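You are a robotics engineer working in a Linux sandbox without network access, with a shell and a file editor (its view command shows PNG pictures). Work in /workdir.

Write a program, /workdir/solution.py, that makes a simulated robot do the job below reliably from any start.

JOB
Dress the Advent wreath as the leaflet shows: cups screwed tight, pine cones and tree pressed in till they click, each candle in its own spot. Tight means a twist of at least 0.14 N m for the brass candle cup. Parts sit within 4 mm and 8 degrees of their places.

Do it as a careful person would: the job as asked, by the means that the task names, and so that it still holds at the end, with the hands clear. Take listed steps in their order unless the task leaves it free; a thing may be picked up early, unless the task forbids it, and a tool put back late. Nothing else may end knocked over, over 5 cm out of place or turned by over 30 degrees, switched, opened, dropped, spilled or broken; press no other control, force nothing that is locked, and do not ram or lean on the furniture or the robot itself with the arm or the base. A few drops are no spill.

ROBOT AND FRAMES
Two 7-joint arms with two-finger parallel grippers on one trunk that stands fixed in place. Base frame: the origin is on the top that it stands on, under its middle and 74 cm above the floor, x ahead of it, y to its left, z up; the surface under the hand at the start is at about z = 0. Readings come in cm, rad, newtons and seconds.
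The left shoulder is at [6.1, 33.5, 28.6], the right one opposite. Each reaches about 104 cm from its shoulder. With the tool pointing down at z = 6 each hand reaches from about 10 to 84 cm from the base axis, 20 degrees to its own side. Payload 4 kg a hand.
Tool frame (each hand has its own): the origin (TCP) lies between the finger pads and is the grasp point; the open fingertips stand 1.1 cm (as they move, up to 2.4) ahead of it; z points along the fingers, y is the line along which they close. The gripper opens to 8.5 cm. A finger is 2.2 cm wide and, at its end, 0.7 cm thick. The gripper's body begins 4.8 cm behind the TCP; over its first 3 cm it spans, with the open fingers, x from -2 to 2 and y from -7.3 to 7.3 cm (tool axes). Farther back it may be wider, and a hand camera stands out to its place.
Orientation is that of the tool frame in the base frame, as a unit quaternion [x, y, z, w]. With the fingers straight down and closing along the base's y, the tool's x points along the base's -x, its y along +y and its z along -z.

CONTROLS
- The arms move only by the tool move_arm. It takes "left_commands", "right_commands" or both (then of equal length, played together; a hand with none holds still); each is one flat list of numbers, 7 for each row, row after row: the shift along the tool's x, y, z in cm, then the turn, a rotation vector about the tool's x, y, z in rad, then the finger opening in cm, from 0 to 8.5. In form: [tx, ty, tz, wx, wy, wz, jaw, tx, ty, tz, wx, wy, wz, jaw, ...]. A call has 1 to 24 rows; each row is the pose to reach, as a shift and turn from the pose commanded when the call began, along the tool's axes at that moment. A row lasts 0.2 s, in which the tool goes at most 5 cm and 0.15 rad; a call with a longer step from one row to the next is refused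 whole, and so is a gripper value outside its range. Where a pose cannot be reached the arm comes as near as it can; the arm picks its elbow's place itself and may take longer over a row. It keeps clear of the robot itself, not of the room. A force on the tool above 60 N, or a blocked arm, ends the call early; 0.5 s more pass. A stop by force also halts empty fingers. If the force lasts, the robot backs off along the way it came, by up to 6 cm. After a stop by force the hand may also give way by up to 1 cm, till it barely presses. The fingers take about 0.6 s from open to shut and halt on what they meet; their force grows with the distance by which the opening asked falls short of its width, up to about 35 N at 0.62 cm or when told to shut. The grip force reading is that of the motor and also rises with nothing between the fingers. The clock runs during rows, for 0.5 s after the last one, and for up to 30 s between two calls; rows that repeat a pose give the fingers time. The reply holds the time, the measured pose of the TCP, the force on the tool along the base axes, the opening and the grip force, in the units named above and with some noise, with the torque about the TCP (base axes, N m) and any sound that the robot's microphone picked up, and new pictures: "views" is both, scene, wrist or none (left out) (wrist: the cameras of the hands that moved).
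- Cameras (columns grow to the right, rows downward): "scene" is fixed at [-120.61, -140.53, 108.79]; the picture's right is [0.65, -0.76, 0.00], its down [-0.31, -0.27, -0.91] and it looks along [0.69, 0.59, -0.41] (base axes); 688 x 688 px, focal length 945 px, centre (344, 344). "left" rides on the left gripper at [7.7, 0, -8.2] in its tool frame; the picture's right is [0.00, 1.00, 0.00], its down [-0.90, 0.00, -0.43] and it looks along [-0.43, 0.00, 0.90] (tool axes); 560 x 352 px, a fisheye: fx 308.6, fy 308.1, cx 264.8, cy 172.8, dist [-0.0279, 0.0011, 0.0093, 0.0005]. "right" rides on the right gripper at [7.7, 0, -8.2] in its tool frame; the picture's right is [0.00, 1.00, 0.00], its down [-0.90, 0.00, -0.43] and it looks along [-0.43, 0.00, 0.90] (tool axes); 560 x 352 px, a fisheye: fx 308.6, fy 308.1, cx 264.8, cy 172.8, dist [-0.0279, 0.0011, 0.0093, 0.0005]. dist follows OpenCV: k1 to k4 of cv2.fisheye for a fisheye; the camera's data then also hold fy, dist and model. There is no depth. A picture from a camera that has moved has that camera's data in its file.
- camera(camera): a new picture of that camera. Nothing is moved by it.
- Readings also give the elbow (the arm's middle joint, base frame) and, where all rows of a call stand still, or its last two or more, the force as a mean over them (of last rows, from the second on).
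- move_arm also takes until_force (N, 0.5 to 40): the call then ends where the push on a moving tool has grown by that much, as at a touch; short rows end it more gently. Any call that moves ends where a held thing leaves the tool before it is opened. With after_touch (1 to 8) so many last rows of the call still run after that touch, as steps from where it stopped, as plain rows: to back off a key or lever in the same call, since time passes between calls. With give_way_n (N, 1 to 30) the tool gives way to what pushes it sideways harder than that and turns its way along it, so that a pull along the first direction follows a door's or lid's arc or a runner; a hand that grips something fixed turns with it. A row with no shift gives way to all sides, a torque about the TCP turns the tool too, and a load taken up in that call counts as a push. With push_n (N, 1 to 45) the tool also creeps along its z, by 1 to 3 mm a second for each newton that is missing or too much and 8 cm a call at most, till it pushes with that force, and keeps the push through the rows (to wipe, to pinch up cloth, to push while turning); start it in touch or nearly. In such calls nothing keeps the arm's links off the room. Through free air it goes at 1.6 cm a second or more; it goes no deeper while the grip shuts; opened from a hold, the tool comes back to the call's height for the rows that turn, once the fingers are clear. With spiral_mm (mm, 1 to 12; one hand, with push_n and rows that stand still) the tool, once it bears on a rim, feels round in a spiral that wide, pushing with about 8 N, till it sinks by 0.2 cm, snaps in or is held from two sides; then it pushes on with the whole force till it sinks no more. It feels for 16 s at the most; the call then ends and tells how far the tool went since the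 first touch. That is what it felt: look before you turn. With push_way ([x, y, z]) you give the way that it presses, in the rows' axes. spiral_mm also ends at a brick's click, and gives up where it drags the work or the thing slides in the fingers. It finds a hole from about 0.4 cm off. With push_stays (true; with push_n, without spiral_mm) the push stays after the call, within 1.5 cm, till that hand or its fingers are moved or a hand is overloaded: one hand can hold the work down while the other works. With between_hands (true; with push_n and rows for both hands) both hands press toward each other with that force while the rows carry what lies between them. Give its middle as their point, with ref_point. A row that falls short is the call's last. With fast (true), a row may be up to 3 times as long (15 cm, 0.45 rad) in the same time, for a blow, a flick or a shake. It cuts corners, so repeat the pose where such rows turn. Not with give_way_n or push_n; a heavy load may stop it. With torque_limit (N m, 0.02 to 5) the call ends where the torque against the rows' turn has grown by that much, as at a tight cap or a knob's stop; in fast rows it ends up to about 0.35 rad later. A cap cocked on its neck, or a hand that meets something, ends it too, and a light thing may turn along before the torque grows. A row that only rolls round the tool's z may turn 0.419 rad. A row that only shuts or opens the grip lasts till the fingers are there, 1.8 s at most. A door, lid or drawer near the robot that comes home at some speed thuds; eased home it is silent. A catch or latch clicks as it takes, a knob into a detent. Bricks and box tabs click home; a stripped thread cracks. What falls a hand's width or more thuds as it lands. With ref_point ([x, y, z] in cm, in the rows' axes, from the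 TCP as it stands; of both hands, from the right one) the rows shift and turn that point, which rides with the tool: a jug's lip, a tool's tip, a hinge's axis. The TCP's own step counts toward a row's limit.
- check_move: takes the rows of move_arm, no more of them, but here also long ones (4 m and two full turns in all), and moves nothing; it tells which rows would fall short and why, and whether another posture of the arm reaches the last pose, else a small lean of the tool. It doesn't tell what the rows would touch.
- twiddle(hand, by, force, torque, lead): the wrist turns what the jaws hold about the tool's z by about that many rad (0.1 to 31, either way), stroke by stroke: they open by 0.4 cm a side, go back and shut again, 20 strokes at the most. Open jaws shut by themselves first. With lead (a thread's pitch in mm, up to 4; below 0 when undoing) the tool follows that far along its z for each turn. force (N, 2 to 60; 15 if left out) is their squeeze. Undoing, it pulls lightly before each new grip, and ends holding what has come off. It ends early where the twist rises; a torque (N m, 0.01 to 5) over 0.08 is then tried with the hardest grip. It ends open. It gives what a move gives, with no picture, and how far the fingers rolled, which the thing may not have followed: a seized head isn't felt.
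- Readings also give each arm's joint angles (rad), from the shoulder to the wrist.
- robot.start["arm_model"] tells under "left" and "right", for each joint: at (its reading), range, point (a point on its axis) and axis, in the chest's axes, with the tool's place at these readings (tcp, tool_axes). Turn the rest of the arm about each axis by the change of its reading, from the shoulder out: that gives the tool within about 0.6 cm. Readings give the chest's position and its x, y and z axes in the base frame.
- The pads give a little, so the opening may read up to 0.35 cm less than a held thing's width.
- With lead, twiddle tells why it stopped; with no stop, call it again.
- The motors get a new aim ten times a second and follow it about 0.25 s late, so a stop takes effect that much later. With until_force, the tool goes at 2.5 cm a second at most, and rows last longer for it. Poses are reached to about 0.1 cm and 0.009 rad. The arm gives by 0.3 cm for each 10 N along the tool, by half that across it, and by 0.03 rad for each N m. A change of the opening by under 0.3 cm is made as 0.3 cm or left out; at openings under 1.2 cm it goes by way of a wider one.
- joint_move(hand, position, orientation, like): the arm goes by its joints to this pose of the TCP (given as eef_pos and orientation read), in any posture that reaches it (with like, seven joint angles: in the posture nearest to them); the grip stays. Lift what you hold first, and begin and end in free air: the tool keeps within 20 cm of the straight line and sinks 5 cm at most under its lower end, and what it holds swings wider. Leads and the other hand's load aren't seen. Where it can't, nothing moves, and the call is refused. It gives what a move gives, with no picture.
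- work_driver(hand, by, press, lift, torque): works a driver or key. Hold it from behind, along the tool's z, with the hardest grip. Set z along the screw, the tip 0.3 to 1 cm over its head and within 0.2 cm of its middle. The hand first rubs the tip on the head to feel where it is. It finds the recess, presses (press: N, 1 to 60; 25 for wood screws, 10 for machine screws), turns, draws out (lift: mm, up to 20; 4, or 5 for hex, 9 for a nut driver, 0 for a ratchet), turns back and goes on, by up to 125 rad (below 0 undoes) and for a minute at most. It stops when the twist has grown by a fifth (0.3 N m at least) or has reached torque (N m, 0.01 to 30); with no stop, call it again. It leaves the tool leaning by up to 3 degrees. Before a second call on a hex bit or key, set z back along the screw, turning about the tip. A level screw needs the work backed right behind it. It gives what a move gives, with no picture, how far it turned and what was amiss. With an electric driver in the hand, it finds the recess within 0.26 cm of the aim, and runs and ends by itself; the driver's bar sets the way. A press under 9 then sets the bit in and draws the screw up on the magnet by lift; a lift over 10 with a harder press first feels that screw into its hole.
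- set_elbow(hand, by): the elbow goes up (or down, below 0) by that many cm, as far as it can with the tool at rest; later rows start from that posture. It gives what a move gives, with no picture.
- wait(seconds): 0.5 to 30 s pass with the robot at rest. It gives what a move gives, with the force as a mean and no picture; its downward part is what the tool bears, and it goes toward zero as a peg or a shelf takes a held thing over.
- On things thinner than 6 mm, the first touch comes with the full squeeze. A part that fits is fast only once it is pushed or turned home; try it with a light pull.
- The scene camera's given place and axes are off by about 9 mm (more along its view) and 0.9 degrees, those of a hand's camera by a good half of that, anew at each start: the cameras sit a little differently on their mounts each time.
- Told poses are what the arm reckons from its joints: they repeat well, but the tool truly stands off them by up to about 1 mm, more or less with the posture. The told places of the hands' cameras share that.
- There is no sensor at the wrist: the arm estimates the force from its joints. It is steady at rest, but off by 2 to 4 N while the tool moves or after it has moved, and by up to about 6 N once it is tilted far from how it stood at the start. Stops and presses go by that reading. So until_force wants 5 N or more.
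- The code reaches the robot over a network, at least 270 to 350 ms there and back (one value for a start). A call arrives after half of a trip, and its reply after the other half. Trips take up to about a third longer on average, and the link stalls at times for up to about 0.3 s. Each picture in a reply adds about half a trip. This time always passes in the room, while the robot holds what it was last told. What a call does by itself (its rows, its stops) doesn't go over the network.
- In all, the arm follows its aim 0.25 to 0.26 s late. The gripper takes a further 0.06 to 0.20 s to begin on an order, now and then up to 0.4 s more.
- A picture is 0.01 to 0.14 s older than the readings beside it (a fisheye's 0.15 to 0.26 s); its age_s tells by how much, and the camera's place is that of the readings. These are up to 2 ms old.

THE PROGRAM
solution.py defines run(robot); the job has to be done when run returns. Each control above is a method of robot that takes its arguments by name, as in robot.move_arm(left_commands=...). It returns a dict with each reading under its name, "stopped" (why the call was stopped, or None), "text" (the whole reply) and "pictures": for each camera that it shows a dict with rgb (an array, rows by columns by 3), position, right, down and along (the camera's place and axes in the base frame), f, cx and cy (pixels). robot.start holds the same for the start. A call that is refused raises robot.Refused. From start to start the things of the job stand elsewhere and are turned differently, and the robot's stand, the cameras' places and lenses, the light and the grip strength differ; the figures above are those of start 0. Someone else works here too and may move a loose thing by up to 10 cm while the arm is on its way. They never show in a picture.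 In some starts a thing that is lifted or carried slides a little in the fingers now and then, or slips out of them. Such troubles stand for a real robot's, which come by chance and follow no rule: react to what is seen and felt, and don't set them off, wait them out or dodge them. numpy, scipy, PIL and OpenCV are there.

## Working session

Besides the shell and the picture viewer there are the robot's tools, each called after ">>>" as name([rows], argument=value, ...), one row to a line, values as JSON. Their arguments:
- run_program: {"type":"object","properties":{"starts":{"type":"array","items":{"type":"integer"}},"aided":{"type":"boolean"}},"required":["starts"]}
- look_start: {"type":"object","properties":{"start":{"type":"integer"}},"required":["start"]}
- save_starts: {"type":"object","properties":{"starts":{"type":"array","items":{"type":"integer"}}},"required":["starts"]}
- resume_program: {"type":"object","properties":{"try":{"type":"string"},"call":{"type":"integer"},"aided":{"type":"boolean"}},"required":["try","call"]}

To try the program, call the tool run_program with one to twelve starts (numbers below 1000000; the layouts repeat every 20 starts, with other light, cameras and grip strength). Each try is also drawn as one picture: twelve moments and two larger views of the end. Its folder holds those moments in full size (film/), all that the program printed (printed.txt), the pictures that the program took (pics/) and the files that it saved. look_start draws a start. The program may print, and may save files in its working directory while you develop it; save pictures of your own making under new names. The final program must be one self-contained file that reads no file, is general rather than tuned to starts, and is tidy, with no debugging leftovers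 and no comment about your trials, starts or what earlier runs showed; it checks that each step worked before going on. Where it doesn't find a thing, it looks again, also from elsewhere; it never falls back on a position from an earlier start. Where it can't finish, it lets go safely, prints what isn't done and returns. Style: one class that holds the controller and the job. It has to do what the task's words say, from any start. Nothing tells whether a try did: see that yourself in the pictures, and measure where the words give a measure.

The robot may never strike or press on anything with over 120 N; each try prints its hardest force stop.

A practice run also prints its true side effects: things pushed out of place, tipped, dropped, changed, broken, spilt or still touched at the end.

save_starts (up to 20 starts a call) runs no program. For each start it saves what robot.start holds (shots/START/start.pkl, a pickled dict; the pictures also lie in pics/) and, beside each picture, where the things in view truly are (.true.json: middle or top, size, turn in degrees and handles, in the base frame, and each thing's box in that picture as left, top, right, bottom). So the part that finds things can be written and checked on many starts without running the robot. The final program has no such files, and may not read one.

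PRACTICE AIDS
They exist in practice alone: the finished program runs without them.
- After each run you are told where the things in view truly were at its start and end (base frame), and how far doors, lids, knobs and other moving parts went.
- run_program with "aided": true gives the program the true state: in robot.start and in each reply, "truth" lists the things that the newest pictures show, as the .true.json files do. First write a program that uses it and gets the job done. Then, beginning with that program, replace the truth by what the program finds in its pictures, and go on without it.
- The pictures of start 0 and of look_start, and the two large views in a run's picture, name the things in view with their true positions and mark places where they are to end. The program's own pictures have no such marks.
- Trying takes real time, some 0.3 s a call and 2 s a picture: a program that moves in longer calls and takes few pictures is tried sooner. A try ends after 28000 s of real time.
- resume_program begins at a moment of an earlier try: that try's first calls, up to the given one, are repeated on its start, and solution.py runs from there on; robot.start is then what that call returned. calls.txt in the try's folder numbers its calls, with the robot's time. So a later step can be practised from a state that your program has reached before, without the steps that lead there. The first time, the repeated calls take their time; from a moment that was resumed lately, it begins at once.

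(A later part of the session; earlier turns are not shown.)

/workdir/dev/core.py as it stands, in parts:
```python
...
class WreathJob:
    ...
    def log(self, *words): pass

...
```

```bash
cd /workdir && sed -n 860,1300p dev/core.py
```

```text
        self.admit([self.any_way_up(kind, seed, near) for kind in OUTLINE if self.missing(kind)
                    for seed, near in seeds(kind, 2)], .25)
        self.log("parts", *(f"\n      {p.kind} {p.foot} {p.axis} {p.score:.2f} {p.examined}" for p in self.parts if not p.step))

    def survey(self, count):
        """Look the table over with both hands, each time from somewhat different places."""
        views, vary = [], (0, 1, -1)[count % 3]
        for hand in HANDS:
            self.use(hand)
            self.rise_to(hand, 30)
            self.jaw[hand], side = 8.5, self.arm[hand].side
            for pose in SURVEY:
                if self.move(hand, np.add(pose, (vary, -2 * abs(vary), 0, .35 * vary, 0)) * (1, side, 1, side, 1)):
                    raise RuntimeError(f"the {hand} hand met something while it looked round")
                views.append(self.look(hand))
            self.table[hand] = table_tint(views[-len(SURVEY):])
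        self.find_wreath(views)
        for hand in reversed(HANDS):
            if hand not in self.calibrated:
                self.calibrate(hand)
        self.track_wreath(views, .8)
        self.find_surroundings(views)
        self.parts = [part for part in self.parts if part.step]
        self.parts = [part for part in self.parts
                      if part.kind not in CANDLES or self.stands_home(part, self.best_views(views, middle_of(part), 5))]
        self.find_parts(views)

    def examine(self, part):
        """Look at a part closely from three sides, and put its pose right."""
        middle, obstacles = middle_of(part), self.obstacles()
        for hand, distance in product(sorted(HANDS, key=lambda hand: -self.arm[hand].side * (middle[1] - 5)), (25, 31, 37)):
            poses = [self.looking_at(middle, self.bearing(hand, middle) + turn, distance, .35) for turn in np.arange(-2, 2.1, .25)]
            poses = [pose for pose in poses if (self.ease(hand, pose, 7, obstacles, 3) or 0) > .9]
            if len(poses) > 1 and poses[-1][3] - poses[0][3] > 1.4:
                break
        else:
            raise RuntimeError(f"the {part.kind} lies where it cannot be seen closely")
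        self.use(hand)
        self.jaw[hand], views = 7.0, []
        for pose in (poses[0], poses[len(poses) // 2], poses[-1]):
            self.travel(hand, pose)
            views.append(self.look(hand))
        self.parts = [other for other in self.parts if other is not part]
        best = self.any_way_up(part.kind, middle, views, [part])
        self.log("examined", part.kind, best.foot, best.axis, best.score)
        if best.score < .3:
            raise RuntimeError(f"the {part.kind} is not where it seemed to be")
        best.examined = True
        self.parts.append(best)

    def locate(self, hand, part, within):
        """Check that a part is still in its place, and correct that place."""
        score, twist = self.fit([part], [self.look(hand)], TWISTS[:2], part.foot, within)
        self.log("locate", part.kind, score, twist[:2])
        return score > .24 and np.linalg.norm(twist) < 2.5 * within

    # ---------------------------------------------------------------- planning a grasp

    def holding_pose(self, in_hand, foot, yaw, lean=0.0):
        """The pose in which a held part has its foot at a place and leans toward yaw by so much."""
        own_foot, axis = in_hand
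        tilt = wrap(lean - np.arctan2(axis[0], -axis[2]))
        return np.r_[foot - tool_axes(yaw, tilt) @ own_foot, yaw, tilt]

    def best_seating(self, hand, in_hand, gap, goals, obstacles):
        """Of goals, each a foot, a yaw and a lean, the one that suits the hand best: its merit and the goal."""
        rated = []
        for goal in goals:
            pose = self.holding_pose(in_hand, *goal)
            ease = self.ease(hand, pose, gap + .6, obstacles, 5) if abs(pose[4]) < 1.25 else None
            if ease is not None:
                rated.append((ease - tilt_cost(pose[4]), goal))
        return max(rated, key=lambda pair: pair[0], default=None)

    def upright_at(self, foot):
        return [(foot, yaw, 0) for yaw in np.radians(range(0, 360, 15))]

    def grasps(self, part, hands, square):
        """The pinches that hold a part, cheapest first. In a square one the fingers close across its axis."""
        (heights, most), toward = GRIPS[part.kind], np.arctan2(part.axis[1], part.axis[0])
        yaws = toward + np.radians(range(0, 360, 180 if square and abs(part.axis[2]) < .99 else 15))
        tilts = np.radians(np.arange(-67.5, 68, 7.5) if square else range(-30, 31, 15))
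        points = surface(OUTLINE[part.kind], np.zeros(3), part.axis, .25)
        options = [(tilt_cost(tilt) + .7 * heights.index(height) + most - past
                    + max(0, np.linalg.norm((part.foot - self.arm[hand].shoulder)[:2]) - 48) / 8, hand, height, past, tilt)
                   for hand, height, past, tilt in product(hands, heights, np.arange(most, -.1, -.3), tilts)]
        for (cost, hand, height, past, tilt), yaw in product(sorted(options), yaws):
            axes = tool_axes(yaw, tilt)
            held = pinch((points - height * part.axis) @ axes, past)
            if held and (held[2] < 2 or not square):
                yield SimpleNamespace(cost=cost, hand=hand, height=height, width=held[1], risk=held[2],
                                      offset=np.r_[height * part.axis + axes @ held[0], yaw, tilt])

    def grasp_pose(self, part, grasp):
        return np.r_[part.foot, 0, 0] + grasp.offset

    def plan_grasp(self, part, goals=None, hands=HANDS):
        """The best grasp with which a part can be taken up, and brought to one of the goals if any are given."""
        obstacles, seatings, best = self.obstacles(but=part), {}, None
        for grasp in self.grasps(part, hands, square=bool(goals)):
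            if best and 3.2 - grasp.cost < best.merit:
                break
            if best and 3.2 - grasp.cost - grasp.risk < best.merit:
                continue
            pose = self.grasp_pose(part, grasp)
            for grasp.spare in (1.8, 1.0):
                ease = self.ease(grasp.hand, pose, grasp.width + grasp.spare, obstacles, 6)
                if ease is not None:
                    break
            if ease is None or self.room(pose, grasp.width, obstacles) < 0:
                continue
            axes = tool_axes(*pose[3:])
            in_hand = (part.foot - pose[:3]) @ axes, part.axis @ axes
            key = (grasp.hand, *np.round(np.ravel(in_hand), 1))
            if key not in seatings:
                seatings[key] = self.best_seating(grasp.hand, in_hand, grasp.width, goals, obstacles) if goals else (1.6, None)
            if seatings[key]:
                grasp.merit = ease + seatings[key][0] + grasp.spare - 1.8 - grasp.cost - grasp.risk
                if not best or grasp.merit > best.merit:
                    best, grasp.goal = grasp, seatings[key][1]
        self.log("plan", part.kind, part.foot, part.axis, best and {k: np.round(v, 2).tolist() if k not in ("hand", "goal") else v for k, v in vars(best).items()})
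        return best

    def free_spot(self, hand, part):
        """A flat place with room all round it, at a handy distance from the shoulder."""
        points = GRID[self.in_the_open(GRID)]
        points[:, 2] = self.floor(points)
        around = self.floor(points[:, None] + 7.5 * circle(UP, 12))
        points = points[(around == points[:, 2:]).all(axis=1) & (points[:, 2] < PLATE_TOP)]
        room = cKDTree(self.obstacles(but=part)[:, :2]).query(points[:, :2])[0]
        reach = np.linalg.norm((points - self.arm[hand].shoulder)[:, :2], axis=1)
        merit = np.minimum(room, 12) - np.abs(reach - 44) / 4 + np.minimum(self.arm[hand].side * points[:, 1] + 10, 0)
        return points[merit.argmax()]

    # ---------------------------------------------------------------- handling

    def follow_held(self, hand):
        part, (place, axes) = self.held[hand], self.measured(hand)
        part.foot, part.axis = place + axes @ part.in_hand[0], axes @ part.in_hand[1]
        return part.foot

    def forget(self, hand):
        self.parts = [part for part in self.parts if part is not self.held[hand]]
        self.held[hand] = None

    def check_grip(self, hand):
        if self.held[hand] and self.gap(hand) < .5 or "left the tool" in (self.now["stopped"] or ""):
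            self.log("LOST", self.held[hand] and self.held[hand].kind)
            self.forget(hand)
            raise RuntimeError(f"a part slipped out of the {hand} hand")

    def check_held(self, view):
        """See whether the held part has slid or turned in the fingers."""
        part, (place, axes) = self.held[view.hand], view.tool
        freedom = [np.r_[.4 * UP, 0, 0, 0], np.r_[.1 * np.cross(axes[:, 1], UP), 0, 0, 0], np.r_[.04 * axes[:, 1], 0, 0, 0],
                   np.r_[0, 0, 0, .05 * axes[:, 1]], np.r_[0, 0, 0, .03 * np.cross(axes[:, 1], UP)]]
        before = part.foot
        score = self.fit([part], [view], freedom, part.foot + part.grasp.height * part.axis, .35)[0]
        self.log("held", part.kind, score, (part.foot - before) @ axes, part.axis @ axes)
        if score > .25 and np.linalg.norm(part.foot - before) > .28:
            part.in_hand = (part.foot - place) @ axes, part.axis @ axes
        self.follow_held(view.hand)

    def close_on(self, part, grasp):
        """Go down round a part, looking on the way, and shut the fingers on it."""
        hand, width = grasp.hand, grasp.width
        self.jaw[hand] = width + grasp.spare
        self.travel(hand, above(self.grasp_pose(part, grasp), 6))
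        for within in (.5, .25):
            if not self.locate(hand, part, within):
                raise RuntimeError(f"the {part.kind} is no longer in its place")
            pose = self.grasp_pose(part, grasp)
            if self.move(hand, np.r_[pose[:2], self.pose(hand)[2], pose[3:]], pose, step=.5, until_force=10):
                raise RuntimeError(f"the hand met something on its way to the {part.kind}")
        self.settle(hand, pose)
        self.stay(hand, jaw=0)
        self.log("gripped", self.gap(hand), "at", pose)
        if not width - .7 < self.gap(hand) < width + .6:
            self.stay(hand, jaw=max(width, self.gap(hand)) + 1.5)
            raise RuntimeError(f"the fingers did not close on the {part.kind} as they should")
        place, axes = self.measured(hand)
        part.grasp, part.origin = grasp, self.pose(hand)
        squared = (1, abs(part.axis @ axes[:, 1]) > .15, 1)
        part.in_hand = (part.foot - place) @ axes * squared, part.axis @ axes * squared
        self.held[hand] = part

    def pick(self, part, grasp):
        self.use(grasp.hand)
        self.close_on(part, grasp)
        part.sunk = 0
        self.shift(grasp.hand, 2.5 * UP, step=1.0)
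        self.check_grip(grasp.hand)

    def release(self, hand):
        self.follow_held(hand)
        self.held[hand] = None
        self.stay(hand, jaw=self.gap(hand) + .7)
        self.shift(hand, 6 * UP, step=2.0)

    def set_down(self, hand, pose):
        """Lower the held part to a pose till it bears, and let it go."""
        part = self.held[hand]
        self.travel(hand, above(pose, 4))
        self.move(hand, above(pose, -.8), step=.3, until_force=6)
        self.check_grip(hand)
        if self.pose(hand)[2] > pose[2] + 1.0 and abs(pose[4]) < .3:
            self.press(hand, 10, 2, spiral_mm=4)
        self.release(hand)
        part.examined = False

    def rearrange(self, part):
        """Put a part that cannot go straight to its seat on a free spot, as near to upright as can be."""
        spots = {hand: self.free_spot(hand, part) for hand in HANDS}
        for lean, hand in product(RESTS[part.kind], sorted(HANDS, key=lambda hand: np.linalg.norm(spots[hand] - part.foot))):
            goals = []
            for turn in (-2.0, -1.6, -1.2, 1.2, 1.6, 2.0) if lean else np.arange(-2.4, 2.5, .3):
                yaw = self.bearing(hand, spots[hand]) + turn
                foot = resting_foot(part.kind, leaning(yaw, lean), spots[hand])
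                goals += [(foot, yaw, lean), (foot, yaw + np.pi, -lean)]
            grasp = self.plan_grasp(part, goals, [hand])
            if grasp:
                self.pick(part, grasp)
                return self.set_down(hand, self.holding_pose(part.in_hand, *grasp.goal))
        grasp = self.plan_grasp(part)
        if not grasp:
            raise RuntimeError(f"the {part.kind} cannot be grasped where it is")
        self.pick(part, grasp)
        hand, (own_foot, axis), tilt = grasp.hand, part.in_hand, grasp.offset[4]
        bearing = self.bearing(hand, spots[hand])
        yaw = min(bearing + np.arange(-1.6, 1.7, .2), key=lambda yaw: abs(heading(bearing) @ tool_axes(yaw, tilt) @ axis))
        axes = tool_axes(yaw, tilt)
        return self.set_down(hand, np.r_[resting_foot(part.kind, axes @ axis, spots[hand]) - axes @ own_foot, yaw, tilt])

    def fetch(self, kind, angle):
        """Take up a part of this kind so that it can go into its seat; gives the hand."""
        for _ in range(10):
            loose = [part for part in self.parts if part.kind == kind and not part.step]
            if not loose:
                raise RuntimeError(f"no loose {kind} is to be seen")
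            part = min(loose, key=lambda part: (part.axis[2] > .99, np.linalg.norm(part.foot[:2] - self.wreath[:2])))
            if not part.examined:
                self.examine(part)
                continue
            grasp = self.plan_grasp(part, self.upright_at(self.spot(angle, SEAT[kind][1])))
            if grasp:
                self.pick(part, grasp)
                return grasp.hand
            self.rearrange(part)
        raise RuntimeError(f"the {kind} could not be brought into a pose to work from")

    def insert(self, hand, angle):
        """Bring the held part over its seat and feel it in."""
        part = self.held[hand]
        mouth, home = SEAT[part.kind]
        for spiral in (4, 6, 8):
            goals = self.upright_at(self.spot(angle, home))
            seating = self.best_seating(hand, part.in_hand, self.gap(hand), goals, self.obstacles())
            yaw = (seating[1] if seating else part.grasp.goal)[1]

            def over(height):
                return self.holding_pose(part.in_hand, self.spot(angle, mouth + height), yaw)

            for height in (6, 12):
                self.travel(hand, over(height))
                view = self.look(hand)
                self.check_held(view)
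                if self.track_wreath([view], .5):
                    break
            else:
                raise RuntimeError("the wreath is no longer in its place")
            self.move(hand, over(1.3), step=1.5)
            self.check_grip(hand)
            self.check_held(self.look(hand))
            self.move(hand, over(.6))
            self.settle(hand, over(.6))
            self.heard = ""
            self.move(hand, above(self.pose(hand), home - mouth - 1.1), step=.15, until_force=6)
            self.check_grip(hand)
            self.log("touch", self.follow_held(hand), self.spot(angle, mouth), self.now[hand + "_wrist_force"], self.heard)
            if self.follow_held(hand)[2] > mouth - .35:
                self.press(hand, 10, 2, spiral_mm=spiral)
                self.check_grip(hand)
            if "snap" in self.heard or home - .4 < self.follow_held(hand)[2] < mouth - .2:
                return
            self.shift(hand, 3 * UP, step=1.0)
        raise RuntimeError(f"the {part.kind} did not find its seat")

    # ---------------------------------------------------------------- the steps

    def screw_tight(self, hand):
        """Turn the cup down its thread till the twist tells that it is tight."""
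        part = self.held[hand]
        if abs(self.pose(hand)[4]) > .03 or part.grasp.width > 3.2:
            self.release(hand)
            part.axis = UP
            grasp = self.plan_grasp(part, self.upright_at(part.foot), [hand])
            if not grasp or abs(grasp.offset[4]) > .03:
                raise RuntimeError("there is no room to turn the cup")
            self.close_on(part, grasp)
        self.held[hand] = None
        rolled, tight = 0, False
        for _ in range(4):
            stopped = self.call("twiddle", hand, hand=hand, by=25, lead=1.0, torque=TIGHT)
            rolled += self.now["fingers rolled"]
            tight = "rose to the torque" in (stopped or "")
            self.log("twiddle", rolled, stopped, self.measured(hand)[0], self.heard)
            if tight:
                break
        if tight and rolled < 12:
            tight = False
            self.call("twiddle", hand, hand=hand, by=-abs(rolled) - 3, lead=-1.0, torque=2 * TIGHT)
            self.stay(hand, jaw=self.gap(hand) + .7)
        self.jaw[hand] = self.gap(hand)
        self.shift(hand, 6 * UP, step=2.0)
        if not tight:
            raise RuntimeError("the cup did not run down its thread")

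    def click_in(self, hand, angle):
        """Push the part home in the grip, and if it does not click, with shut fingers on its top."""
        part = self.held[hand]
        if "snap" not in self.heard:
            self.press(hand, 17, 6)
        self.release(hand)
        if "snap" in self.heard:
            return
        top = self.spot(angle, SEAT[part.kind][1] + OUTLINE[part.kind][-1][0])
        seating = self.best_seating(hand, (fingertip(0) * UP, -UP), 0, self.upright_at(top), self.obstacles(but=part))
        if seating:
            pose = self.holding_pose((fingertip(0) * UP, -UP), *seating[1])
            self.travel(hand, above(pose, 3))
            self.stay(hand, jaw=0)
            self.move(hand, above(pose, -.5), step=.2, until_force=6)
            for force in (20, 30, 44):
                if "snap" in self.heard or self.press(hand, force, 6):
                    break
            self.shift(hand, 4 * UP, step=2.0)
        if "snap" not in self.heard:
            raise RuntimeError(f"the {part.kind} did not click")

    def push_down(self, hand):
        """Push the candle to the bottom of its cup."""
        part = self.held[hand]
        for force in (8, 15):
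            self.press(hand, force, 6)
            if self.follow_held(hand)[2] < SEAT[part.kind][1] + .4:
                self.release(hand)
                return
        self.shift(hand, 3 * UP, step=1.0)
        raise RuntimeError(f"the {part.kind} candle did not go down in its cup")

    def install(self, kind, angle):
        hand = self.fetch(kind, angle)
        part = self.held[hand]
        self.insert(hand, angle)
        if kind == "cup":
            self.screw_tight(hand)
        elif kind in CANDLES:
            self.push_down(hand)
        else:
            self.click_in(hand, angle)
        part.step, part.sunk = (kind, angle), SEAT[kind][0] - SEAT[kind][1]
        self.set_wreath(self.wreath)
        view = self.look(hand)
        self.track_wreath([view], .4)
        if kind in CANDLES and not self.stands_home(part, [view]):
            part.step = None
            raise RuntimeError(f"the {kind} candle is not to be seen in its cup")

    def stands_home(self, part, views):
        seen = new_part(part.kind, part.foot, UP, part.sunk)
        score, twist = self.fit([seen], views, TWISTS[:5] * np.c_[[.1, .1, .3, .05, .05]], part.foot, .4)
        self.log("home", part.kind, score, twist)
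        return score > .12 and abs(twist[2]) < .7 and seen.axis[2] > .99

    def to_do(self):
        return [step for step in STEPS if all(part.step != step for part in self.parts)]

    def let_go(self):
        """Put what a hand holds back where it was taken from, and lift the hands clear."""
        for hand in HANDS:
            if self.held[hand]:
                try:
                    self.set_down(hand, self.held[hand].origin)
                except (RuntimeError, self.robot.Refused):
                    if self.held[hand]:
                        self.move(hand, above(self.pose(hand), -self.pose(hand)[2]), step=.4, until_force=6)
                        self.release(hand)
            self.rise_to(hand, 22)

    def run(self):
        for hand in HANDS:
            self.rise_to(hand, 33)
            self.swing(hand, self.home(hand))
        for count in range(9):
            try:
                self.survey(count)
                for step in self.to_do():
                    self.log("STEP", step)
                    self.install(*step)
                break
            except (RuntimeError, self.robot.Refused) as trouble:
                print("Looking again:", trouble)
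                self.log("TROUBLE", trouble)
                self.let_go()
        for hand in HANDS:
            try:
                self.park(hand)
            except (RuntimeError, self.robot.Refused):
                self.rise_to(hand, 30)
        if self.to_do():
            print("Not done:", ", ".join(kind for kind, _ in self.to_do()))
        else:
            print("The wreath is dressed.")


def run(robot):
    WreathJob(robot).run()
```

```bash
cd /workdir && cat dev/hooks.py dev/drops.py dev/ed.py dev/lg.py dev/off.py; ls; ls runs 2>/dev/null | tail -30
```

```text
# ======================= development only =======================
import pickle, traceback, time
np.set_printoptions(precision=2, suppress=True, linewidth=200)
KIND = {'brass candle cup': 'cup', 'pine cone': 'cone', 'white wooden tree': 'tree', **{c + ' advent candle': c for c in CANDLES}}


LOG = open('log.txt', 'w', buffering=1)
def note(*w):
    line = ' '.join(str(x) for x in w); LOG.write(line + '\n')
    if any(k in line for k in ('LOST', 'MOVED', 'Traceback', 'WRONG')): print(line[:1500] if 'Traceback' in line else line[:150])


class Spy:
    def __init__(s, robot):
        s.r = robot; s.start = robot.start; s.Refused = robot.Refused; s.truth = robot.start.get('truth'); s.n = 0
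    def __getattr__(s, name):
        f = getattr(s.r, name)
        def g(**k):
            r = f(**k); s.n += 1
            if r.get('truth') and name == 'camera': s.truth = r['truth']
            if r.get('stopped') and 'as much as was asked' not in r['stopped']: note('   STOP', s.n, name, r['stopped'])
            if r.get('heard'): note('   HEARD', s.n, r['heard'])
            return r
        return g


class Dev(WreathJob):
    def __init__(self, robot):
        self.views = []
        super().__init__(Spy(robot))
    def log(self, *w):
        note(f"[{self.robot.n} {self.now['clock']:.0f}]", *[(round(x, 2) if isinstance(x, float) else x) for x in w])
    def look(self, hand):
        import sys, copy
        v = super().look(hand)
        f = sys._getframe(1)
        d = dict(v.__dict__); d['rgb'] = cv2.imencode('.png', v.rgb)[1]
        d.update(truth=self.robot.truth, tag=f'{f.f_code.co_name}:{f.f_lineno}', call=self.robot.n, mount=self.mount[hand].copy(),
                 wreath=copy.copy(self.wreath), held={h: p and (p.kind, p.in_hand) for h, p in self.held.items()},
                 parts=copy.deepcopy([p.__dict__ for p in self.parts]))
        v.index = len(self.views); self.views.append(d)
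        p = self.held[hand]
        if p is not None and self.robot.truth:
            place, axes = self.measured(hand); mid = place + axes @ (p.in_hand[0] + p.in_hand[1] * OUTLINE[p.kind][-1][0] / 2)
            T = [t for t in self.robot.truth if KIND.get(t['name']) == p.kind]
            if T:
                t = min(T, key=lambda t: np.linalg.norm(np.array(t['centre']) - mid)); e = axes.T @ (np.array(t['centre']) - mid)
                self.log('   view', v.index, d['tag'], 'true-in-hand err', e, 'tilt', t['tilt'], 'vs', round(np.degrees(np.arccos(np.clip((axes @ p.in_hand[1])[2], -1, 1)))), 'gap', v.gap, 'BIG' if np.linalg.norm(e) > .25 else '')
        return v
    def run(self):
        try:
            super().run()
        except Exception:
            note(traceback.format_exc())
        finally:
            pickle.dump(dict(views=self.views, mount=self.mount), open('log.pkl', 'wb'))
            print('END', self.robot.n)


def run(robot):
    Dev(robot).run()


class Drops(Dev):
    KINDS = ('cup', 'tree', 'cone', 'candle')
    def run(self):
        self.rng = np.random.default_rng(int(self.robot.start['pictures']['scene']['rgb'].sum()) % 100000)
        groups = dict(cup=STEPS[:4], tree=STEPS[4:5], cone=STEPS[5:9], candle=STEPS[9:])
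        self.marked = [groups[k][self.rng.integers(len(groups[k]))] for k in self.KINDS]
        self.step = None; skipped = []; fails = {}
        try:
            for hand in HANDS:
                self.rise_to(hand, 33); self.swing(hand, self.home(hand))
            for count in range(16):
                try:
                    self.survey(count)
                    for self.step in self.to_do():
                        if self.step[1] in [a for k, a in skipped if k == 'cup'] and self.step[0] in CANDLES or self.step in skipped: continue
                        self.log('STEP', self.step); self.install(*self.step)
                    break
                except (RuntimeError, self.robot.Refused) as trouble:
                    self.log('TROUBLE', trouble); print(self.robot.n, self.step, trouble)
                    fails[self.step] = fails.get(self.step, 0) + 1
                    if fails[self.step] > 3: skipped.append(self.step)
                    self.let_go()
            for hand in HANDS: self.park(hand)
            print('left', self.to_do())
        except Exception:
            note(traceback.format_exc())
        finally:
            pickle.dump(dict(views=self.views, mount=self.mount), open('log.pkl', 'wb'))
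    def travel(self, hand, pose):
        import sys
        if self.held[hand] and self.step in self.marked and sys._getframe(1).f_code.co_name == 'insert':
            self.marked.remove(self.step); start = self.pose(hand); f = self.rng.uniform(.15, 1)
            mid = np.r_[start[:2] + f * (pose[:2] - start[:2]), pose[2], start[3:]]
            super().travel(hand, mid)
            self.log('DROP', self.step, f, self.follow_held(hand))
            self.stay(hand, jaw=self.gap(hand) + 1); self.forget(hand); self.stay(hand, 8)
            raise RuntimeError('dropped on purpose')
        super().travel(hand, pose)


def run(robot):
    Drops(robot).run()
P='/workdir/dev/core.py'
s=open(P).read()
def rep(a,b):
    global s
    assert s.count(a)==1,(s.count(a),a)
    s=s.replace(a,b)
def block(a,b,new):
    global s
    assert s.count(a)==1,(s.count(a),a)
    i=s.index(a); j=s.index(b,i); s=s[:i]+new+s[j:]
def save(): open(P,'w').write(s); compile(s,P,'exec')
import sys,re,glob
run,a,b=sys.argv[1],int(sys.argv[2]),int(sys.argv[3]); drop=sys.argv[4] if len(sys.argv)>4 else r'travel|swing|find_wreath|leaflet|board|any_way_up|True$|parts $'
n=0
for l in open(glob.glob(f'/workdir/runs/{run}')[0]+'/log.txt'):
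    l=l.rstrip('\n'); m=re.match(r'\[(\d+) ',l)
    if m: n=int(m.group(1))
    if a<=n<=b and not re.search(drop,l):
        l=l.replace('np.float64','').replace('array','').replace("'",'').replace('true-in-hand ','').replace('the commanded pose is now the measured one','')
        l=re.sub(r'(\.\d\d)\d+',r'\1',l); l=re.sub(r'^\[(\d+) \d+\]',r'\1',l); print(re.sub(r' +',' ',l)[:250])
import sys,pickle,types,importlib,glob,time
sys.path.insert(0,'/workdir/dev')
import numpy as np,cv2
import core as S
from core import *
from types import SimpleNamespace as NS
np.set_printoptions(precision=2,suppress=True,linewidth=200)
KIND = {'brass candle cup': 'cup', 'pine cone': 'cone', 'white wooden tree': 'tree', **{c + ' advent candle': c for c in S.CANDLES}}
def load(run,verbose=False):
    run=glob.glob(f'/workdir/runs/{run}*')[0] if not run.startswith('/') else run
    L=pickle.load(open(run+'/log.pkl','rb'))
    st=int(run.split('start')[-1].split('_')[0])
    J=S.WreathJob(NS(start=pickle.load(open(f'/workdir/shots/{st%20}/start.pkl','rb')),Refused=Exception))
    if verbose: J.log=lambda *w: print('   ',*[(round(x,2) if isinstance(x,float) else x) for x in w])
    J.mount=L['mount']; V=[]
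    for i,d in enumerate(L['views']):
        v=NS(**d); v.rgb=cv2.imdecode(d['rgb'],1); v.index=i
        if 'shares' not in d: v.rgb=cv2.GaussianBlur(v.rgb,(0,0),.7)
        v.shares=None; V.append(v)
    J.table={h:table_tint([v for v in V[:16] if v.hand==h][:6 if V[1].hand=='left' else 2]) for h in HANDS}
    return J,V
def state(J,v):
    J.wreath=v.wreath; J.parts=[NS(**p) for p in v.parts]
def mont(ims,out='/workdir/pics/m.png',cols=3,f=1.0,flip=False,labels=None):
    ims=[cv2.resize(np.ascontiguousarray(i[::-1,::-1] if flip else i),None,fx=f,fy=f,interpolation=cv2.INTER_CUBIC if f>=1 else cv2.INTER_AREA) for i in ims]
    for i,l in zip(ims,labels or []): cv2.putText(i,str(l),(3,14),0,.45,(255,255,0),1)
    while len(ims)%cols: ims.append(ims[0]*0)
    cv2.imwrite(out,np.vstack([np.hstack(ims[i:i+cols]) for i in range(0,len(ims),cols)])[...,::-1])
RUNS=sorted(glob.glob('/workdir/runs/008_*')+glob.glob('/workdir/runs/009_*')+glob.glob('/workdir/runs/010_*'))
G=sorted(glob.glob('/workdir/runs/011_*'))
def things(views):
    T={}
    for v in views:
        for t in v.truth or []:
            k=[q for q in T if q[0]==t['name'] and np.linalg.norm(np.subtract(q[1],t['centre']))<1]
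            T[k[0] if k else (t['name'],tuple(t['centre']))]=t
    return list(T.values())
def true_wreath(v):
    t=[t for t in v.truth if t['name']=='fir wreath']
    if not t: return None
    t=t[0]; bow=np.radians(t['yaw']-90)
    return np.r_[np.array(t['centre'][:2])-.5*S.heading(bow)[:2],bow]
def crop(J,v,parts,size=280,zoom=2.6):
    im=cv2.resize(v.rgb,None,fx=4,fy=4,interpolation=cv2.INTER_CUBIC); px=np.vstack([J.contour(v,p)[0] for p in parts])
    for q in px: cv2.circle(im,tuple(np.round(4*q+1.5).astype(int)),2,(0,255,255),-1)
    c=np.clip((px.min(0)+px.max(0))/2,0,(559,351)); s=min(int(np.ptp(px,axis=0).max()*zoom),900)
    return cv2.resize(cv2.getRectSubPix(im,(2*s,2*s),tuple(4*c)),(size,size),interpolation=cv2.INTER_AREA)
def lean(p): return np.degrees(np.arccos(np.clip(p.axis[2],-1,1)))
def at_call(run,n):
    """job in the state of the last view taken up to call n"""
    J,V=load(run); v=[v for v in V if v.call<=n][-1]
    H=[w for w in V if w.tag.startswith('survey') and w.call<=n][-12:]
    for h in HANDS: J.table[h]=table_tint([w for w in H if w.hand==h])
    J.wreath=v.wreath; J.find_surroundings(H); state(J,v)
    return J,V,v
__pycache__
dev
mk
pics
runs
shots
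solution.py
start0
010_start7
010_start8
010_start9
011_start100
011_start102
011_start104
011_start106
011_start108
011_start111
011_start112
011_start114
011_start115
011_start117
011_start118
011_start119
012_start20
012_start31
012_start32
012_start35
013_start24
013_start34
013_start37
014_start41
014_start42
014_start43
014_start45
014_start46
014_start47
014_start48
014_start49
```

```bash
cd /workdir && ./mk hooks && sed -i "s/True\$|parts \$/\\\\[0. 0. 1.\\\\] [0-9.]+ True|parts *\$/" dev/lg.py && cat dev/lg.py | head -3 && grep -n -E "TROUBLE|DROP|LOST" runs/014_start42/log.txt | cut -c1-140; grep -n -E "TROUBLE|DROP|LOST" runs/014_start48/log.txt | cut -c1-140;  grep -n -E "TROUBLE|DROP|LOST" runs/014_start46/log.txt | cut -c1-140
```

```text
import sys,re,glob
run,a,b=sys.argv[1],int(sys.argv[2]),int(sys.argv[3]); drop=sys.argv[4] if len(sys.argv)>4 else r'travel|swing|find_wreath|leaflet|board|any_way_up|True$|parts $'
n=0
102:[145 540] DROP ('cup', 225) 0.25 [ 25.99 -12.94  10.48]
103:[147 544] TROUBLE dropped on purpose
147:[206 737] DROP ('tree', None) 0.58 [37.59 22.32  8.31]
148:[208 741] TROUBLE dropped on purpose
208:[300 976] TROUBLE the tree did not click
276:[399 1190] DROP ('cone', 180) 0.48 [40.03 -5.84  8.55]
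277:[401 1194] TROUBLE dropped on purpose
357:[519 1428] DROP ('red', 45) 0.7 [30.95 17.16 12.99]
358:[521 1431] TROUBLE dropped on purpose
83:[122 403] DROP ('cup', 315) 0.44 [29.33 -7.64 10.44]
84:[124 406] TROUBLE dropped on purpose
170:[246 818] DROP ('tree', None) 0.94 [32.59  8.64  8.37]
171:[248 822] TROUBLE dropped on purpose
193:[277 873] TROUBLE no loose tree is to be seen
240:[341 1039] TROUBLE the tree did not click
342:[480 1314] DROP ('cone', 270) 0.69 [34.22  0.46  8.44]
343:[482 1318] TROUBLE dropped on purpose
366:[517 1394] TROUBLE the cone is not where it seemed to be
391:[554 1473] TROUBLE the cone is not where it seemed to be
417:[592 1556] TROUBLE the cone is not where it seemed to be
443:[636 1646] DROP ('red', 45) 0.78 [28.28  9.38 12.98]
444:[638 1650] TROUBLE dropped on purpose
477:[675 1733] TROUBLE the red cannot be grasped where it is
511:[714 1852] TROUBLE the red cannot be grasped where it is
543:[753 1973] TROUBLE the red cannot be grasped where it is
93:[131 429] TROUBLE the cup is no longer in its place
151:[202 684] DROP ('cup', 225) 0.64 [35.36 -2.67 10.58]
152:[204 688] TROUBLE dropped on purpose
199:[252 804] LOST cup
200:[252 804] TROUBLE a part slipped out of the right hand
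260:[337 1058] DROP ('tree', None) 0.3 [38.19 27.45  8.39]
261:[339 1062] TROUBLE dropped on purpose
298:[388 1169] TROUBLE the fingers did not close on the tree as they should
347:[458 1355] TROUBLE the tree is no longer in its place
381:[503 1473] TROUBLE the tree is no longer in its place
444:[581 1635] DROP ('cone', 0) 0.63 [26.91 -9.11  8.41]
445:[583 1638] TROUBLE dropped on purpose
536:[730 1967] TROUBLE the cone could not be brought into a pose to work from
633:[882 2336] TROUBLE the cone could not be brought into a pose to work from
730:[1035 2709] TROUBLE the cone could not be brought into a pose to work from
814:[1177 3014] TROUBLE the cone could not be brought into a pose to work from
908:[1322 3374] TROUBLE the cone could not be brought into a pose to work from
945:[1368 3482] LOST cone
946:[1368 3482] TROUBLE a part slipped out of the left hand
994:[1439 3648] LOST cone
995:[1439 3648] TROUBLE a part slipped out of the left hand
1056:[1522 3815] DROP ('green', 225) 0.44 [29.99 26.13 12.62]
1058:[1524 3819] TROUBLE dropped on purpose
```

```bash
cd /workdir && cat > dev/lg.py <<'E'
import sys,re,glob
run,a,b=sys.argv[1],int(sys.argv[2]),int(sys.argv[3]); drop=sys.argv[4] if len(sys.argv)>4 else r'travel|swing|find_wreath|leaflet|board|any_way_up|\[0\. 0\. 1\.\] [0-9.]+ True|parts\s*$'
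n=0
for l in open(glob.glob(f'/workdir/runs/{run}')[0]+'/log.txt'):
    l=l.rstrip(); m=re.match(r'\[(\d+) ',l)
    if m: n=int(m.group(1))
    if a<=n<=b and not re.search(drop,l):
        l=l.replace('np.float64','').replace('array','').replace("'",'').replace('true-in-hand ','').replace('the commanded pose is now the measured one','')
        l=re.sub(r'(\.\d\d)\d+',r'\1',l); l=re.sub(r'^\[(\d+) \d+\]',r'\1',l); print(re.sub(r' +',' ',l)[:250])
E
python3 dev/lg.py 014_start42 230 345; echo ======; python3 dev/lg.py 014_start48 270 385
```

```text
236 wreath 23 score 0.55 twist [-0.44 0.05 0. ] holes [ 0.01 -0.01 -0. ] [35.56 11.43 3.15]
 tree [33.84 17.52 5.42] [ 0.06 -0.98 -0.18] 0.46 False
236 STEP (tree, None)
244 examined tree [33.84 17.51 5.42] [ 0.06 -0.98 -0.18] 0.43
244 plan tree [33.84 17.51 5.42] [ 0.06 -0.98 -0.18] None
244 plan tree [33.84 17.51 5.42] [ 0.06 -0.98 -0.18] {cost: 0.7, hand: left, height: 5.8, width: 3.92, risk: 0.64, offset: [0.32, -5.69, 0.08, -1.51, 0.0], spare: 1.8, merit: 1.07, goal: (([38.69, 67.21, 3.34]), (-0.90), 1.8)}
249 locate tree 0.42 [0. 0.01]
251 locate tree 0.5 [0. 0.]
256 gripped 3.76 at [34.17 11.83 5.5 -1.51 0. ]
270 examined tree [39.11 67.43 2.95] [ 0.59 -0.79 -0.18] 0.58
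270 plan tree [39.11 67.43 2.95] [ 0.59 -0.79 -0.18] {cost: 1.67, hand: left, height: 8.5, width: 2.89, risk: 0.72, offset: [5.67, -7.6, -0.04, 2.21, -0.65], spare: 1.8, merit: -2.62, goal: (([35.56, 11.43, 1. ]), (1.57), 0)}
275 locate tree 0.54 [ 0.08 -0.07]
277 locate tree 0.48 [-0. -0.01]
280 gripped 2.75 at [44.86 59.75 2.91 2.21 -0.65]
284 view 80 insert:1124 err [-0.07 -0.05 0.03] tilt 1 vs 0 gap 2.75
284 held tree 0.23 [ 0. -0.06 0.07] [-0.89 0.01 -0.46]
284 wreath 1 score 0.42 twist [-0.01 0.09 -0. ] holes [-0.01 0. -0. ] [35.54 11.53 3.14]
286 view 81 insert:1132 err [-0.12 0.01 0.04] tilt 1 vs 0 gap 2.75
286 held tree 0.28 [-0.11 -0.07 0.26] [-0.88 0.01 -0.48]
289 touch [35.54 11.45 2.28] [35.54 11.53 2.4 ] [0.8, -2.2, -3.3]
290 press 10 {spiral_mm: 4} [35.58 13.14 11.52] [-1.2, -2.3, 4.2]
291 press 17 {} [35.54 13.02 11.5 ] [0.1, -2.3, 16.3]
297 press 20 {} [35.58 11.54 10.37] [1.4, -0.2, -0.9]
298 press 30 {} [35.54 11.56 6.85] [1.1, 1.5, -2.0]
299 press 44 {} [35.7 11.47 4.78] [-4.8, 4.9, 37.9]
300 TROUBLE the tree did not click
330 wreath 22 score 0.51 twist [-0.43 0.12 0.02] holes [ 0.01 -0.01 0. ] [35.57 11.42 3.15]
 tree [35.08 10.3 4.87] [ 0.16 -0.99 0.01] 0.52 False
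330 STEP (tree, None)
337 examined tree [35.04 10.38 4.8 ] [ 0.16 -0.99 0.01] 0.48
337 plan tree [35.04 10.38 4.8 ] [ 0.16 -0.99 0.01] {cost: 1.89, hand: right, height: 8.5, width: 2.9, risk: 0.05, offset: [1.51, -9.31, 1.34, -1.41, 0.65], spare: 1.8, merit: -2.14, goal: (([35.57, 11.42, 1. ]), (2.61), 0)}
342 locate tree 0.55 [ 0.01 -0.08]
344 locate tree 0.36 [0.03 0.01]
======
277 wreath 25 score 0.45 twist [-0.63 0.02 -0. ] holes [ 0.01 -0.01 0. ] [32.23 6.92 3.2 ]
277 STEP (tree, None)
277 TROUBLE no loose tree is to be seen
303 wreath 23 score 0.44 twist [-0.64 0.03 -0.01] holes [ 0. -0.01 -0. ] [32.22 6.85 3.19]
 tree [33.85 8.06 2.45] [-0.6 0.43 0.67] 0.52 False
303 STEP (tree, None)
311 examined tree [33.91 8.07 2.58] [-0.61 0.43 0.67] 0.55
311 plan tree [33.91 8.07 2.58] [-0.61 0.43 0.67] {cost: 0.6, hand: left, height: 8.5, width: 2.89, risk: 0.06, offset: [-5.16, 3.67, 7.51, 5.67, 0.0], spare: 1.8, merit: 0.43, goal: (([32.22, 6.85, 1. ]), (1.57), 0)}
316 locate tree 0.48 [ 0.08 -0. ]
318 locate tree 0.45 [-0.05 0.04]
323 gripped 2.76 at [28.78 11.78 10.1 5.67 0. ]
326 view 94 insert:1124 err [-0.21 0.02 0.19] tilt 2 vs 0 gap 2.76 BIG
326 held tree 0.32 [-0.16 0.01 0.13] [-0.72 -0. -0.69]
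326 wreath 2 score 0.63 twist [-0.02 0.02 -0. ] holes [ 0.01 -0.04 0. ] [32.21 6.83 3.19]
328 view 95 insert:1132 err [-0.21 -0.01 0.11] tilt 2 vs 0 gap 2.76
328 held tree 0.29 [-0.21 0.03 0.11] [-0.72 -0. -0.69]
330 touch [32.27 6.79 2.37] [32.21 6.83 2.4 ] [1.1, -0.7, -0.7]
331 press 10 {spiral_mm: 4} [33.62 5.51 11.73] [-0.2, 1.4, 6.1]
332 press 17 {} [33.72 5.37 11.7 ] [0.1, -0.1, 17.2]
338 press 20 {} [32.24 6.79 10.26] [1.8, -1.7, 0.3]
339 press 30 {} [32.17 6.81 8.86] [-3.3, 3.3, 30.0]
340 press 44 {} [32.17 6.82 8.84] [-6.5, 6.3, 44.3]
341 TROUBLE the tree did not click
369 wreath 23 score 0.5 twist [-0.51 0.02 -0.01] holes [-0.02 -0.01 0. ] [32.2 6.85 3.19]
 tree [32.02 6.99 2.07] [ 0.49 -0.45 0.75] 0.55 False
369 STEP (tree, None)
376 examined tree [32.03 7.04 2.2 ] [ 0.5 -0.46 0.73] 0.57
376 plan tree [32.03 7.04 2.2 ] [ 0.5 -0.46 0.73] {cost: 0.86, hand: left, height: 8.5, width: 2.9, risk: 0.09, offset: [4.71, -4.31, 7.31, -0.74, 0.52], spare: 1.8, merit: 1.35, goal: (([32.2 , 6.85, 1. ]), (5.49), 0)}
382 locate tree 0.47 [0.02 0.02]
384 locate tree 0.47 [ 0.09 -0.01]
```

```bash
cd /workdir && grep -h -E "STEP|touch|press|STOP" runs/012_start20/log.txt runs/013_start24/log.txt | sed -e 's/np.float64//g' | cut -c1-190 | head -90; sed -n '288,292p' runs/014_start42/calls.txt | cut -c1-400
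```

```text
[55 108] STEP ('cup', 45)
[78 152] touch [28.49  1.97  3.88] [28.53  1.95  4.5 ] [2.1, 0.0, 1.1] 
   STOP 80 twiddle the twist at the wrist rose to the torque asked for
[82 242] STEP ('cup', 135)
[102 283] touch [38.7   1.76  3.93] [38.71  1.71  4.5 ] [0.3, 1.1, 1.9] 
   STOP 104 twiddle the twist at the wrist rose to the torque asked for
[106 373] STEP ('cup', 315)
[128 412] touch [29.   12.1   4.47] [28.92 12.11  4.5 ] [0.2, -0.6, 1.5] 
   STOP 129 move_arm stopped in row 2 (right hand): it sank and bears again, or is held from two sides; the commanded pose is now the measured one
[129 418] press 10 {'spiral_mm': 4} [28.71 12.15  8.06] [0.3, -0.9, 0.1] 
   STOP 131 twiddle the twist at the wrist rose to the torque asked for
[133 507] STEP ('cup', 225)
[153 538] touch [38.97 11.92  3.85] [38.93 11.89  4.5 ] [-1.0, 1.5, 0.6] 
   STOP 163 twiddle the twist at the wrist rose to the torque asked for
[165 641] STEP ('tree', None)
[187 676] touch [33.66  6.81  1.13] [33.74  6.93  2.4 ] [0.3, 0.1, 0.5] 
[188 678] press 17 {} [33.76  6.86 10.84] [-1.2, 3.1, 15.2] snap
[191 681] STEP ('cone', 90)
[211 715] touch [33.65 -0.21  2.27] [33.61 -0.29  2.4 ] [1.0, -1.2, 1.3] 
   STOP 212 move_arm stopped in row 2 (right hand): it sank and bears again, or is held from two sides; the commanded pose is now the measured one
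[212 718] press 10 {'spiral_mm': 4} [33.47 -0.35  5.4 ] [0.4, 0.4, 1.4] snap
[215 721] STEP ('cone', 180)
[233 748] touch [40.99  6.7   2.18] [40.95  6.73  2.4 ] [0.2, -0.2, 0.0] 
   STOP 234 move_arm stopped in row 2 (right hand): it sank and bears again, or is held from two sides; the commanded pose is now the measured one
[234 753] press 10 {'spiral_mm': 4} [40.92  6.72  5.48] [0.7, 2.5, 0.4] snap
[237 755] STEP ('cone', 0)
[256 788] touch [26.55  7.12  0.97] [26.6   7.08  2.4 ] [-0.5, 1.0, -0.7] snap
[259 791] STEP ('cone', 270)
[278 821] touch [33.92 14.11  2.12] [33.95 14.09  2.4 ] [0.3, 0.2, 0.2] 
   STOP 279 move_arm stopped in row 2 (right hand): it sank and bears again, or is held from two sides; the commanded pose is now the measured one
[279 824] press 10 {'spiral_mm': 4} [33.94 14.13  5.5 ] [0.2, 1.1, 0.6] snap
[282 827] STEP ('red', 45)
[303 865] touch [28.51  2.03  4.99] [28.56  2.02  7.  ] [0.0, 2.2, 1.1] 
[304 867] press 8 {} [28.57  1.94 11.04] [-0.9, 3.6, 7.9] 
[307 870] STEP ('pink', 315)
[329 903] touch [28.86 12.19  6.73] [28.81 12.22  7.  ] [-0.6, -1.0, 1.8] 
   STOP 330 move_arm stopped in row 2 (left hand): it sank and bears again, or is held from two sides; the commanded pose is now the measured one
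[330 916] press 10 {'spiral_mm': 4} [28.58 12.24 12.53] [1.1, 0.5, -0.5] 
[331 918] press 8 {} [28.61 12.2  12.52] [-0.2, 2.1, 7.7] 
[334 921] STEP ('green', 225)
[355 954] touch [38.66 12.05  5.15] [38.78 12.03  7.  ] [-0.4, 1.8, 1.0] 
[356 956] press 8 {} [38.92 11.93 14.01] [-3.4, 3.9, 8.3] 
[359 959] STEP ('cream', 135)
[377 988] touch [38.62  1.82  4.97] [38.57  1.88  7.  ] [-0.8, 1.9, 1.1] 
[378 990] press 8 {} [38.65  1.78 15.46] [-1.7, 2.9, 7.1] 
[56 112] STEP ('cup', 45)
[79 166] touch [30.23  2.48  3.83] [30.25  2.48  4.5 ] [-0.1, 0.4, -0.5] 
   STOP 81 twiddle the twist at the wrist rose to the torque asked for
[83 257] STEP ('cup', 135)
[106 300] touch [40.32  2.35  4.39] [40.34  2.34  4.5 ] [-0.3, 0.8, 0.7] 
[107 318] press 10 {'spiral_mm': 4} [40.31  2.19  7.85] [-3.8, 10.9, 10.2] 
   STOP 109 twiddle the twist at the wrist rose to the torque asked for
[111 408] STEP ('cup', 315)
[135 453] touch [30.87 12.41  3.89] [30.93 12.41  4.5 ] [-0.2, 1.3, 0.9] 
   STOP 137 twiddle the twist at the wrist rose to the torque asked for
[139 544] STEP ('cup', 225)
[156 574] touch [41.04 11.71  3.92] [41.09 11.69  4.5 ] [-0.4, 2.0, 0.5] 
   STOP 169 twiddle the twist at the wrist rose to the torque asked for
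[171 681] STEP ('tree', None)
[202 757] touch [35.64  6.99  1.15] [35.63  7.05  2.4 ] [-4.2, -3.5, 1.4] 
[203 759] press 17 {} [36.1   6.48  7.68] [-7.4, -1.5, 17.2] snap
[206 763] STEP ('cone', 90)
[230 810] touch [35.19 -0.22  1.13] [35.19 -0.26  2.4 ] [0.5, 1.0, 1.7] 
[231 812] press 17 {} [35.18 -0.17  5.54] [-2.3, -2.9, 18.3] snap
[234 815] STEP ('cone', 180)
[251 845] touch [42.94  6.54  2.24] [42.88  6.5   2.4 ] [-0.1, -0.1, 0.8] 
   STOP 252 move_arm stopped in row 2 (right hand): it sank and bears again, or is held from two sides; the commanded pose is now the measured one
[252 848] press 10 {'spiral_mm': 4} [42.89  6.6   5.47] [0.2, 1.7, 0.3] snap
[255 852] STEP ('cone', 0)
[276 887] touch [28.45  7.57  1.09] [28.51  7.49  2.4 ] [-0.5, 1.8, 1.6] 
[277 889] press 17 {} [28.49  7.53  5.46] [-3.6, -2.3, 16.5] snap
[280 893] STEP ('cone', 270)
[298 926] touch [36.24 14.03  1.38] [36.16 14.16  2.4 ] [0.4, 2.1, 0.5] 
[299 928] press 17 {} [36.26 14.11  5.87] [-2.3, -3.7, 17.7] 
[305 942] press 20 {} [36.28 14.08  8.95] [-4.1, -3.0, 21.1] snap
[307 943] STEP ('red', 45)
[328 983] touch [30.16  2.28  4.99] [30.17  2.27  7.  ] [-1.7, 0.6, 2.5] 
[329 985] press 8 {} [30.16  2.3  10.96] [-2.2, 1.6, 7.1] 
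[332 988] STEP ('pink', 315)
[351 1022] touch [30.84 12.43  5.01] [30.82 12.48  7.  ] [-2.2, -0.9, 1.4] 
[352 1024] press 8 {} [30.82 12.46 12.46] [-2.3, 0.2, 8.1] 
[355 1028] STEP ('green', 225)
[373 1064] touch [40.92 11.85  5.24] [41.02 11.78  7.  ] [-3.1, -1.1, 0.6] 
[374 1066] press 8 {} [41.23 11.66 14.17] [-5.9, 2.5, 8.9] 
[377 1071] STEP ('cream', 135)
[407 1133] touch [40.31  1.63  5.03] [40.34  1.67  7.  ] [-3.0, -1.5, 0.7] 
[408 1135] press 8 {} [40.46  1.51 15.53] [-3.5, -0.2, 6.5] 
288 931.2 s move_arm
289 933.7 s move_arm
290 951.2 s move_arm
291 953.3 s move_arm
292 955.2 s move_arm
```

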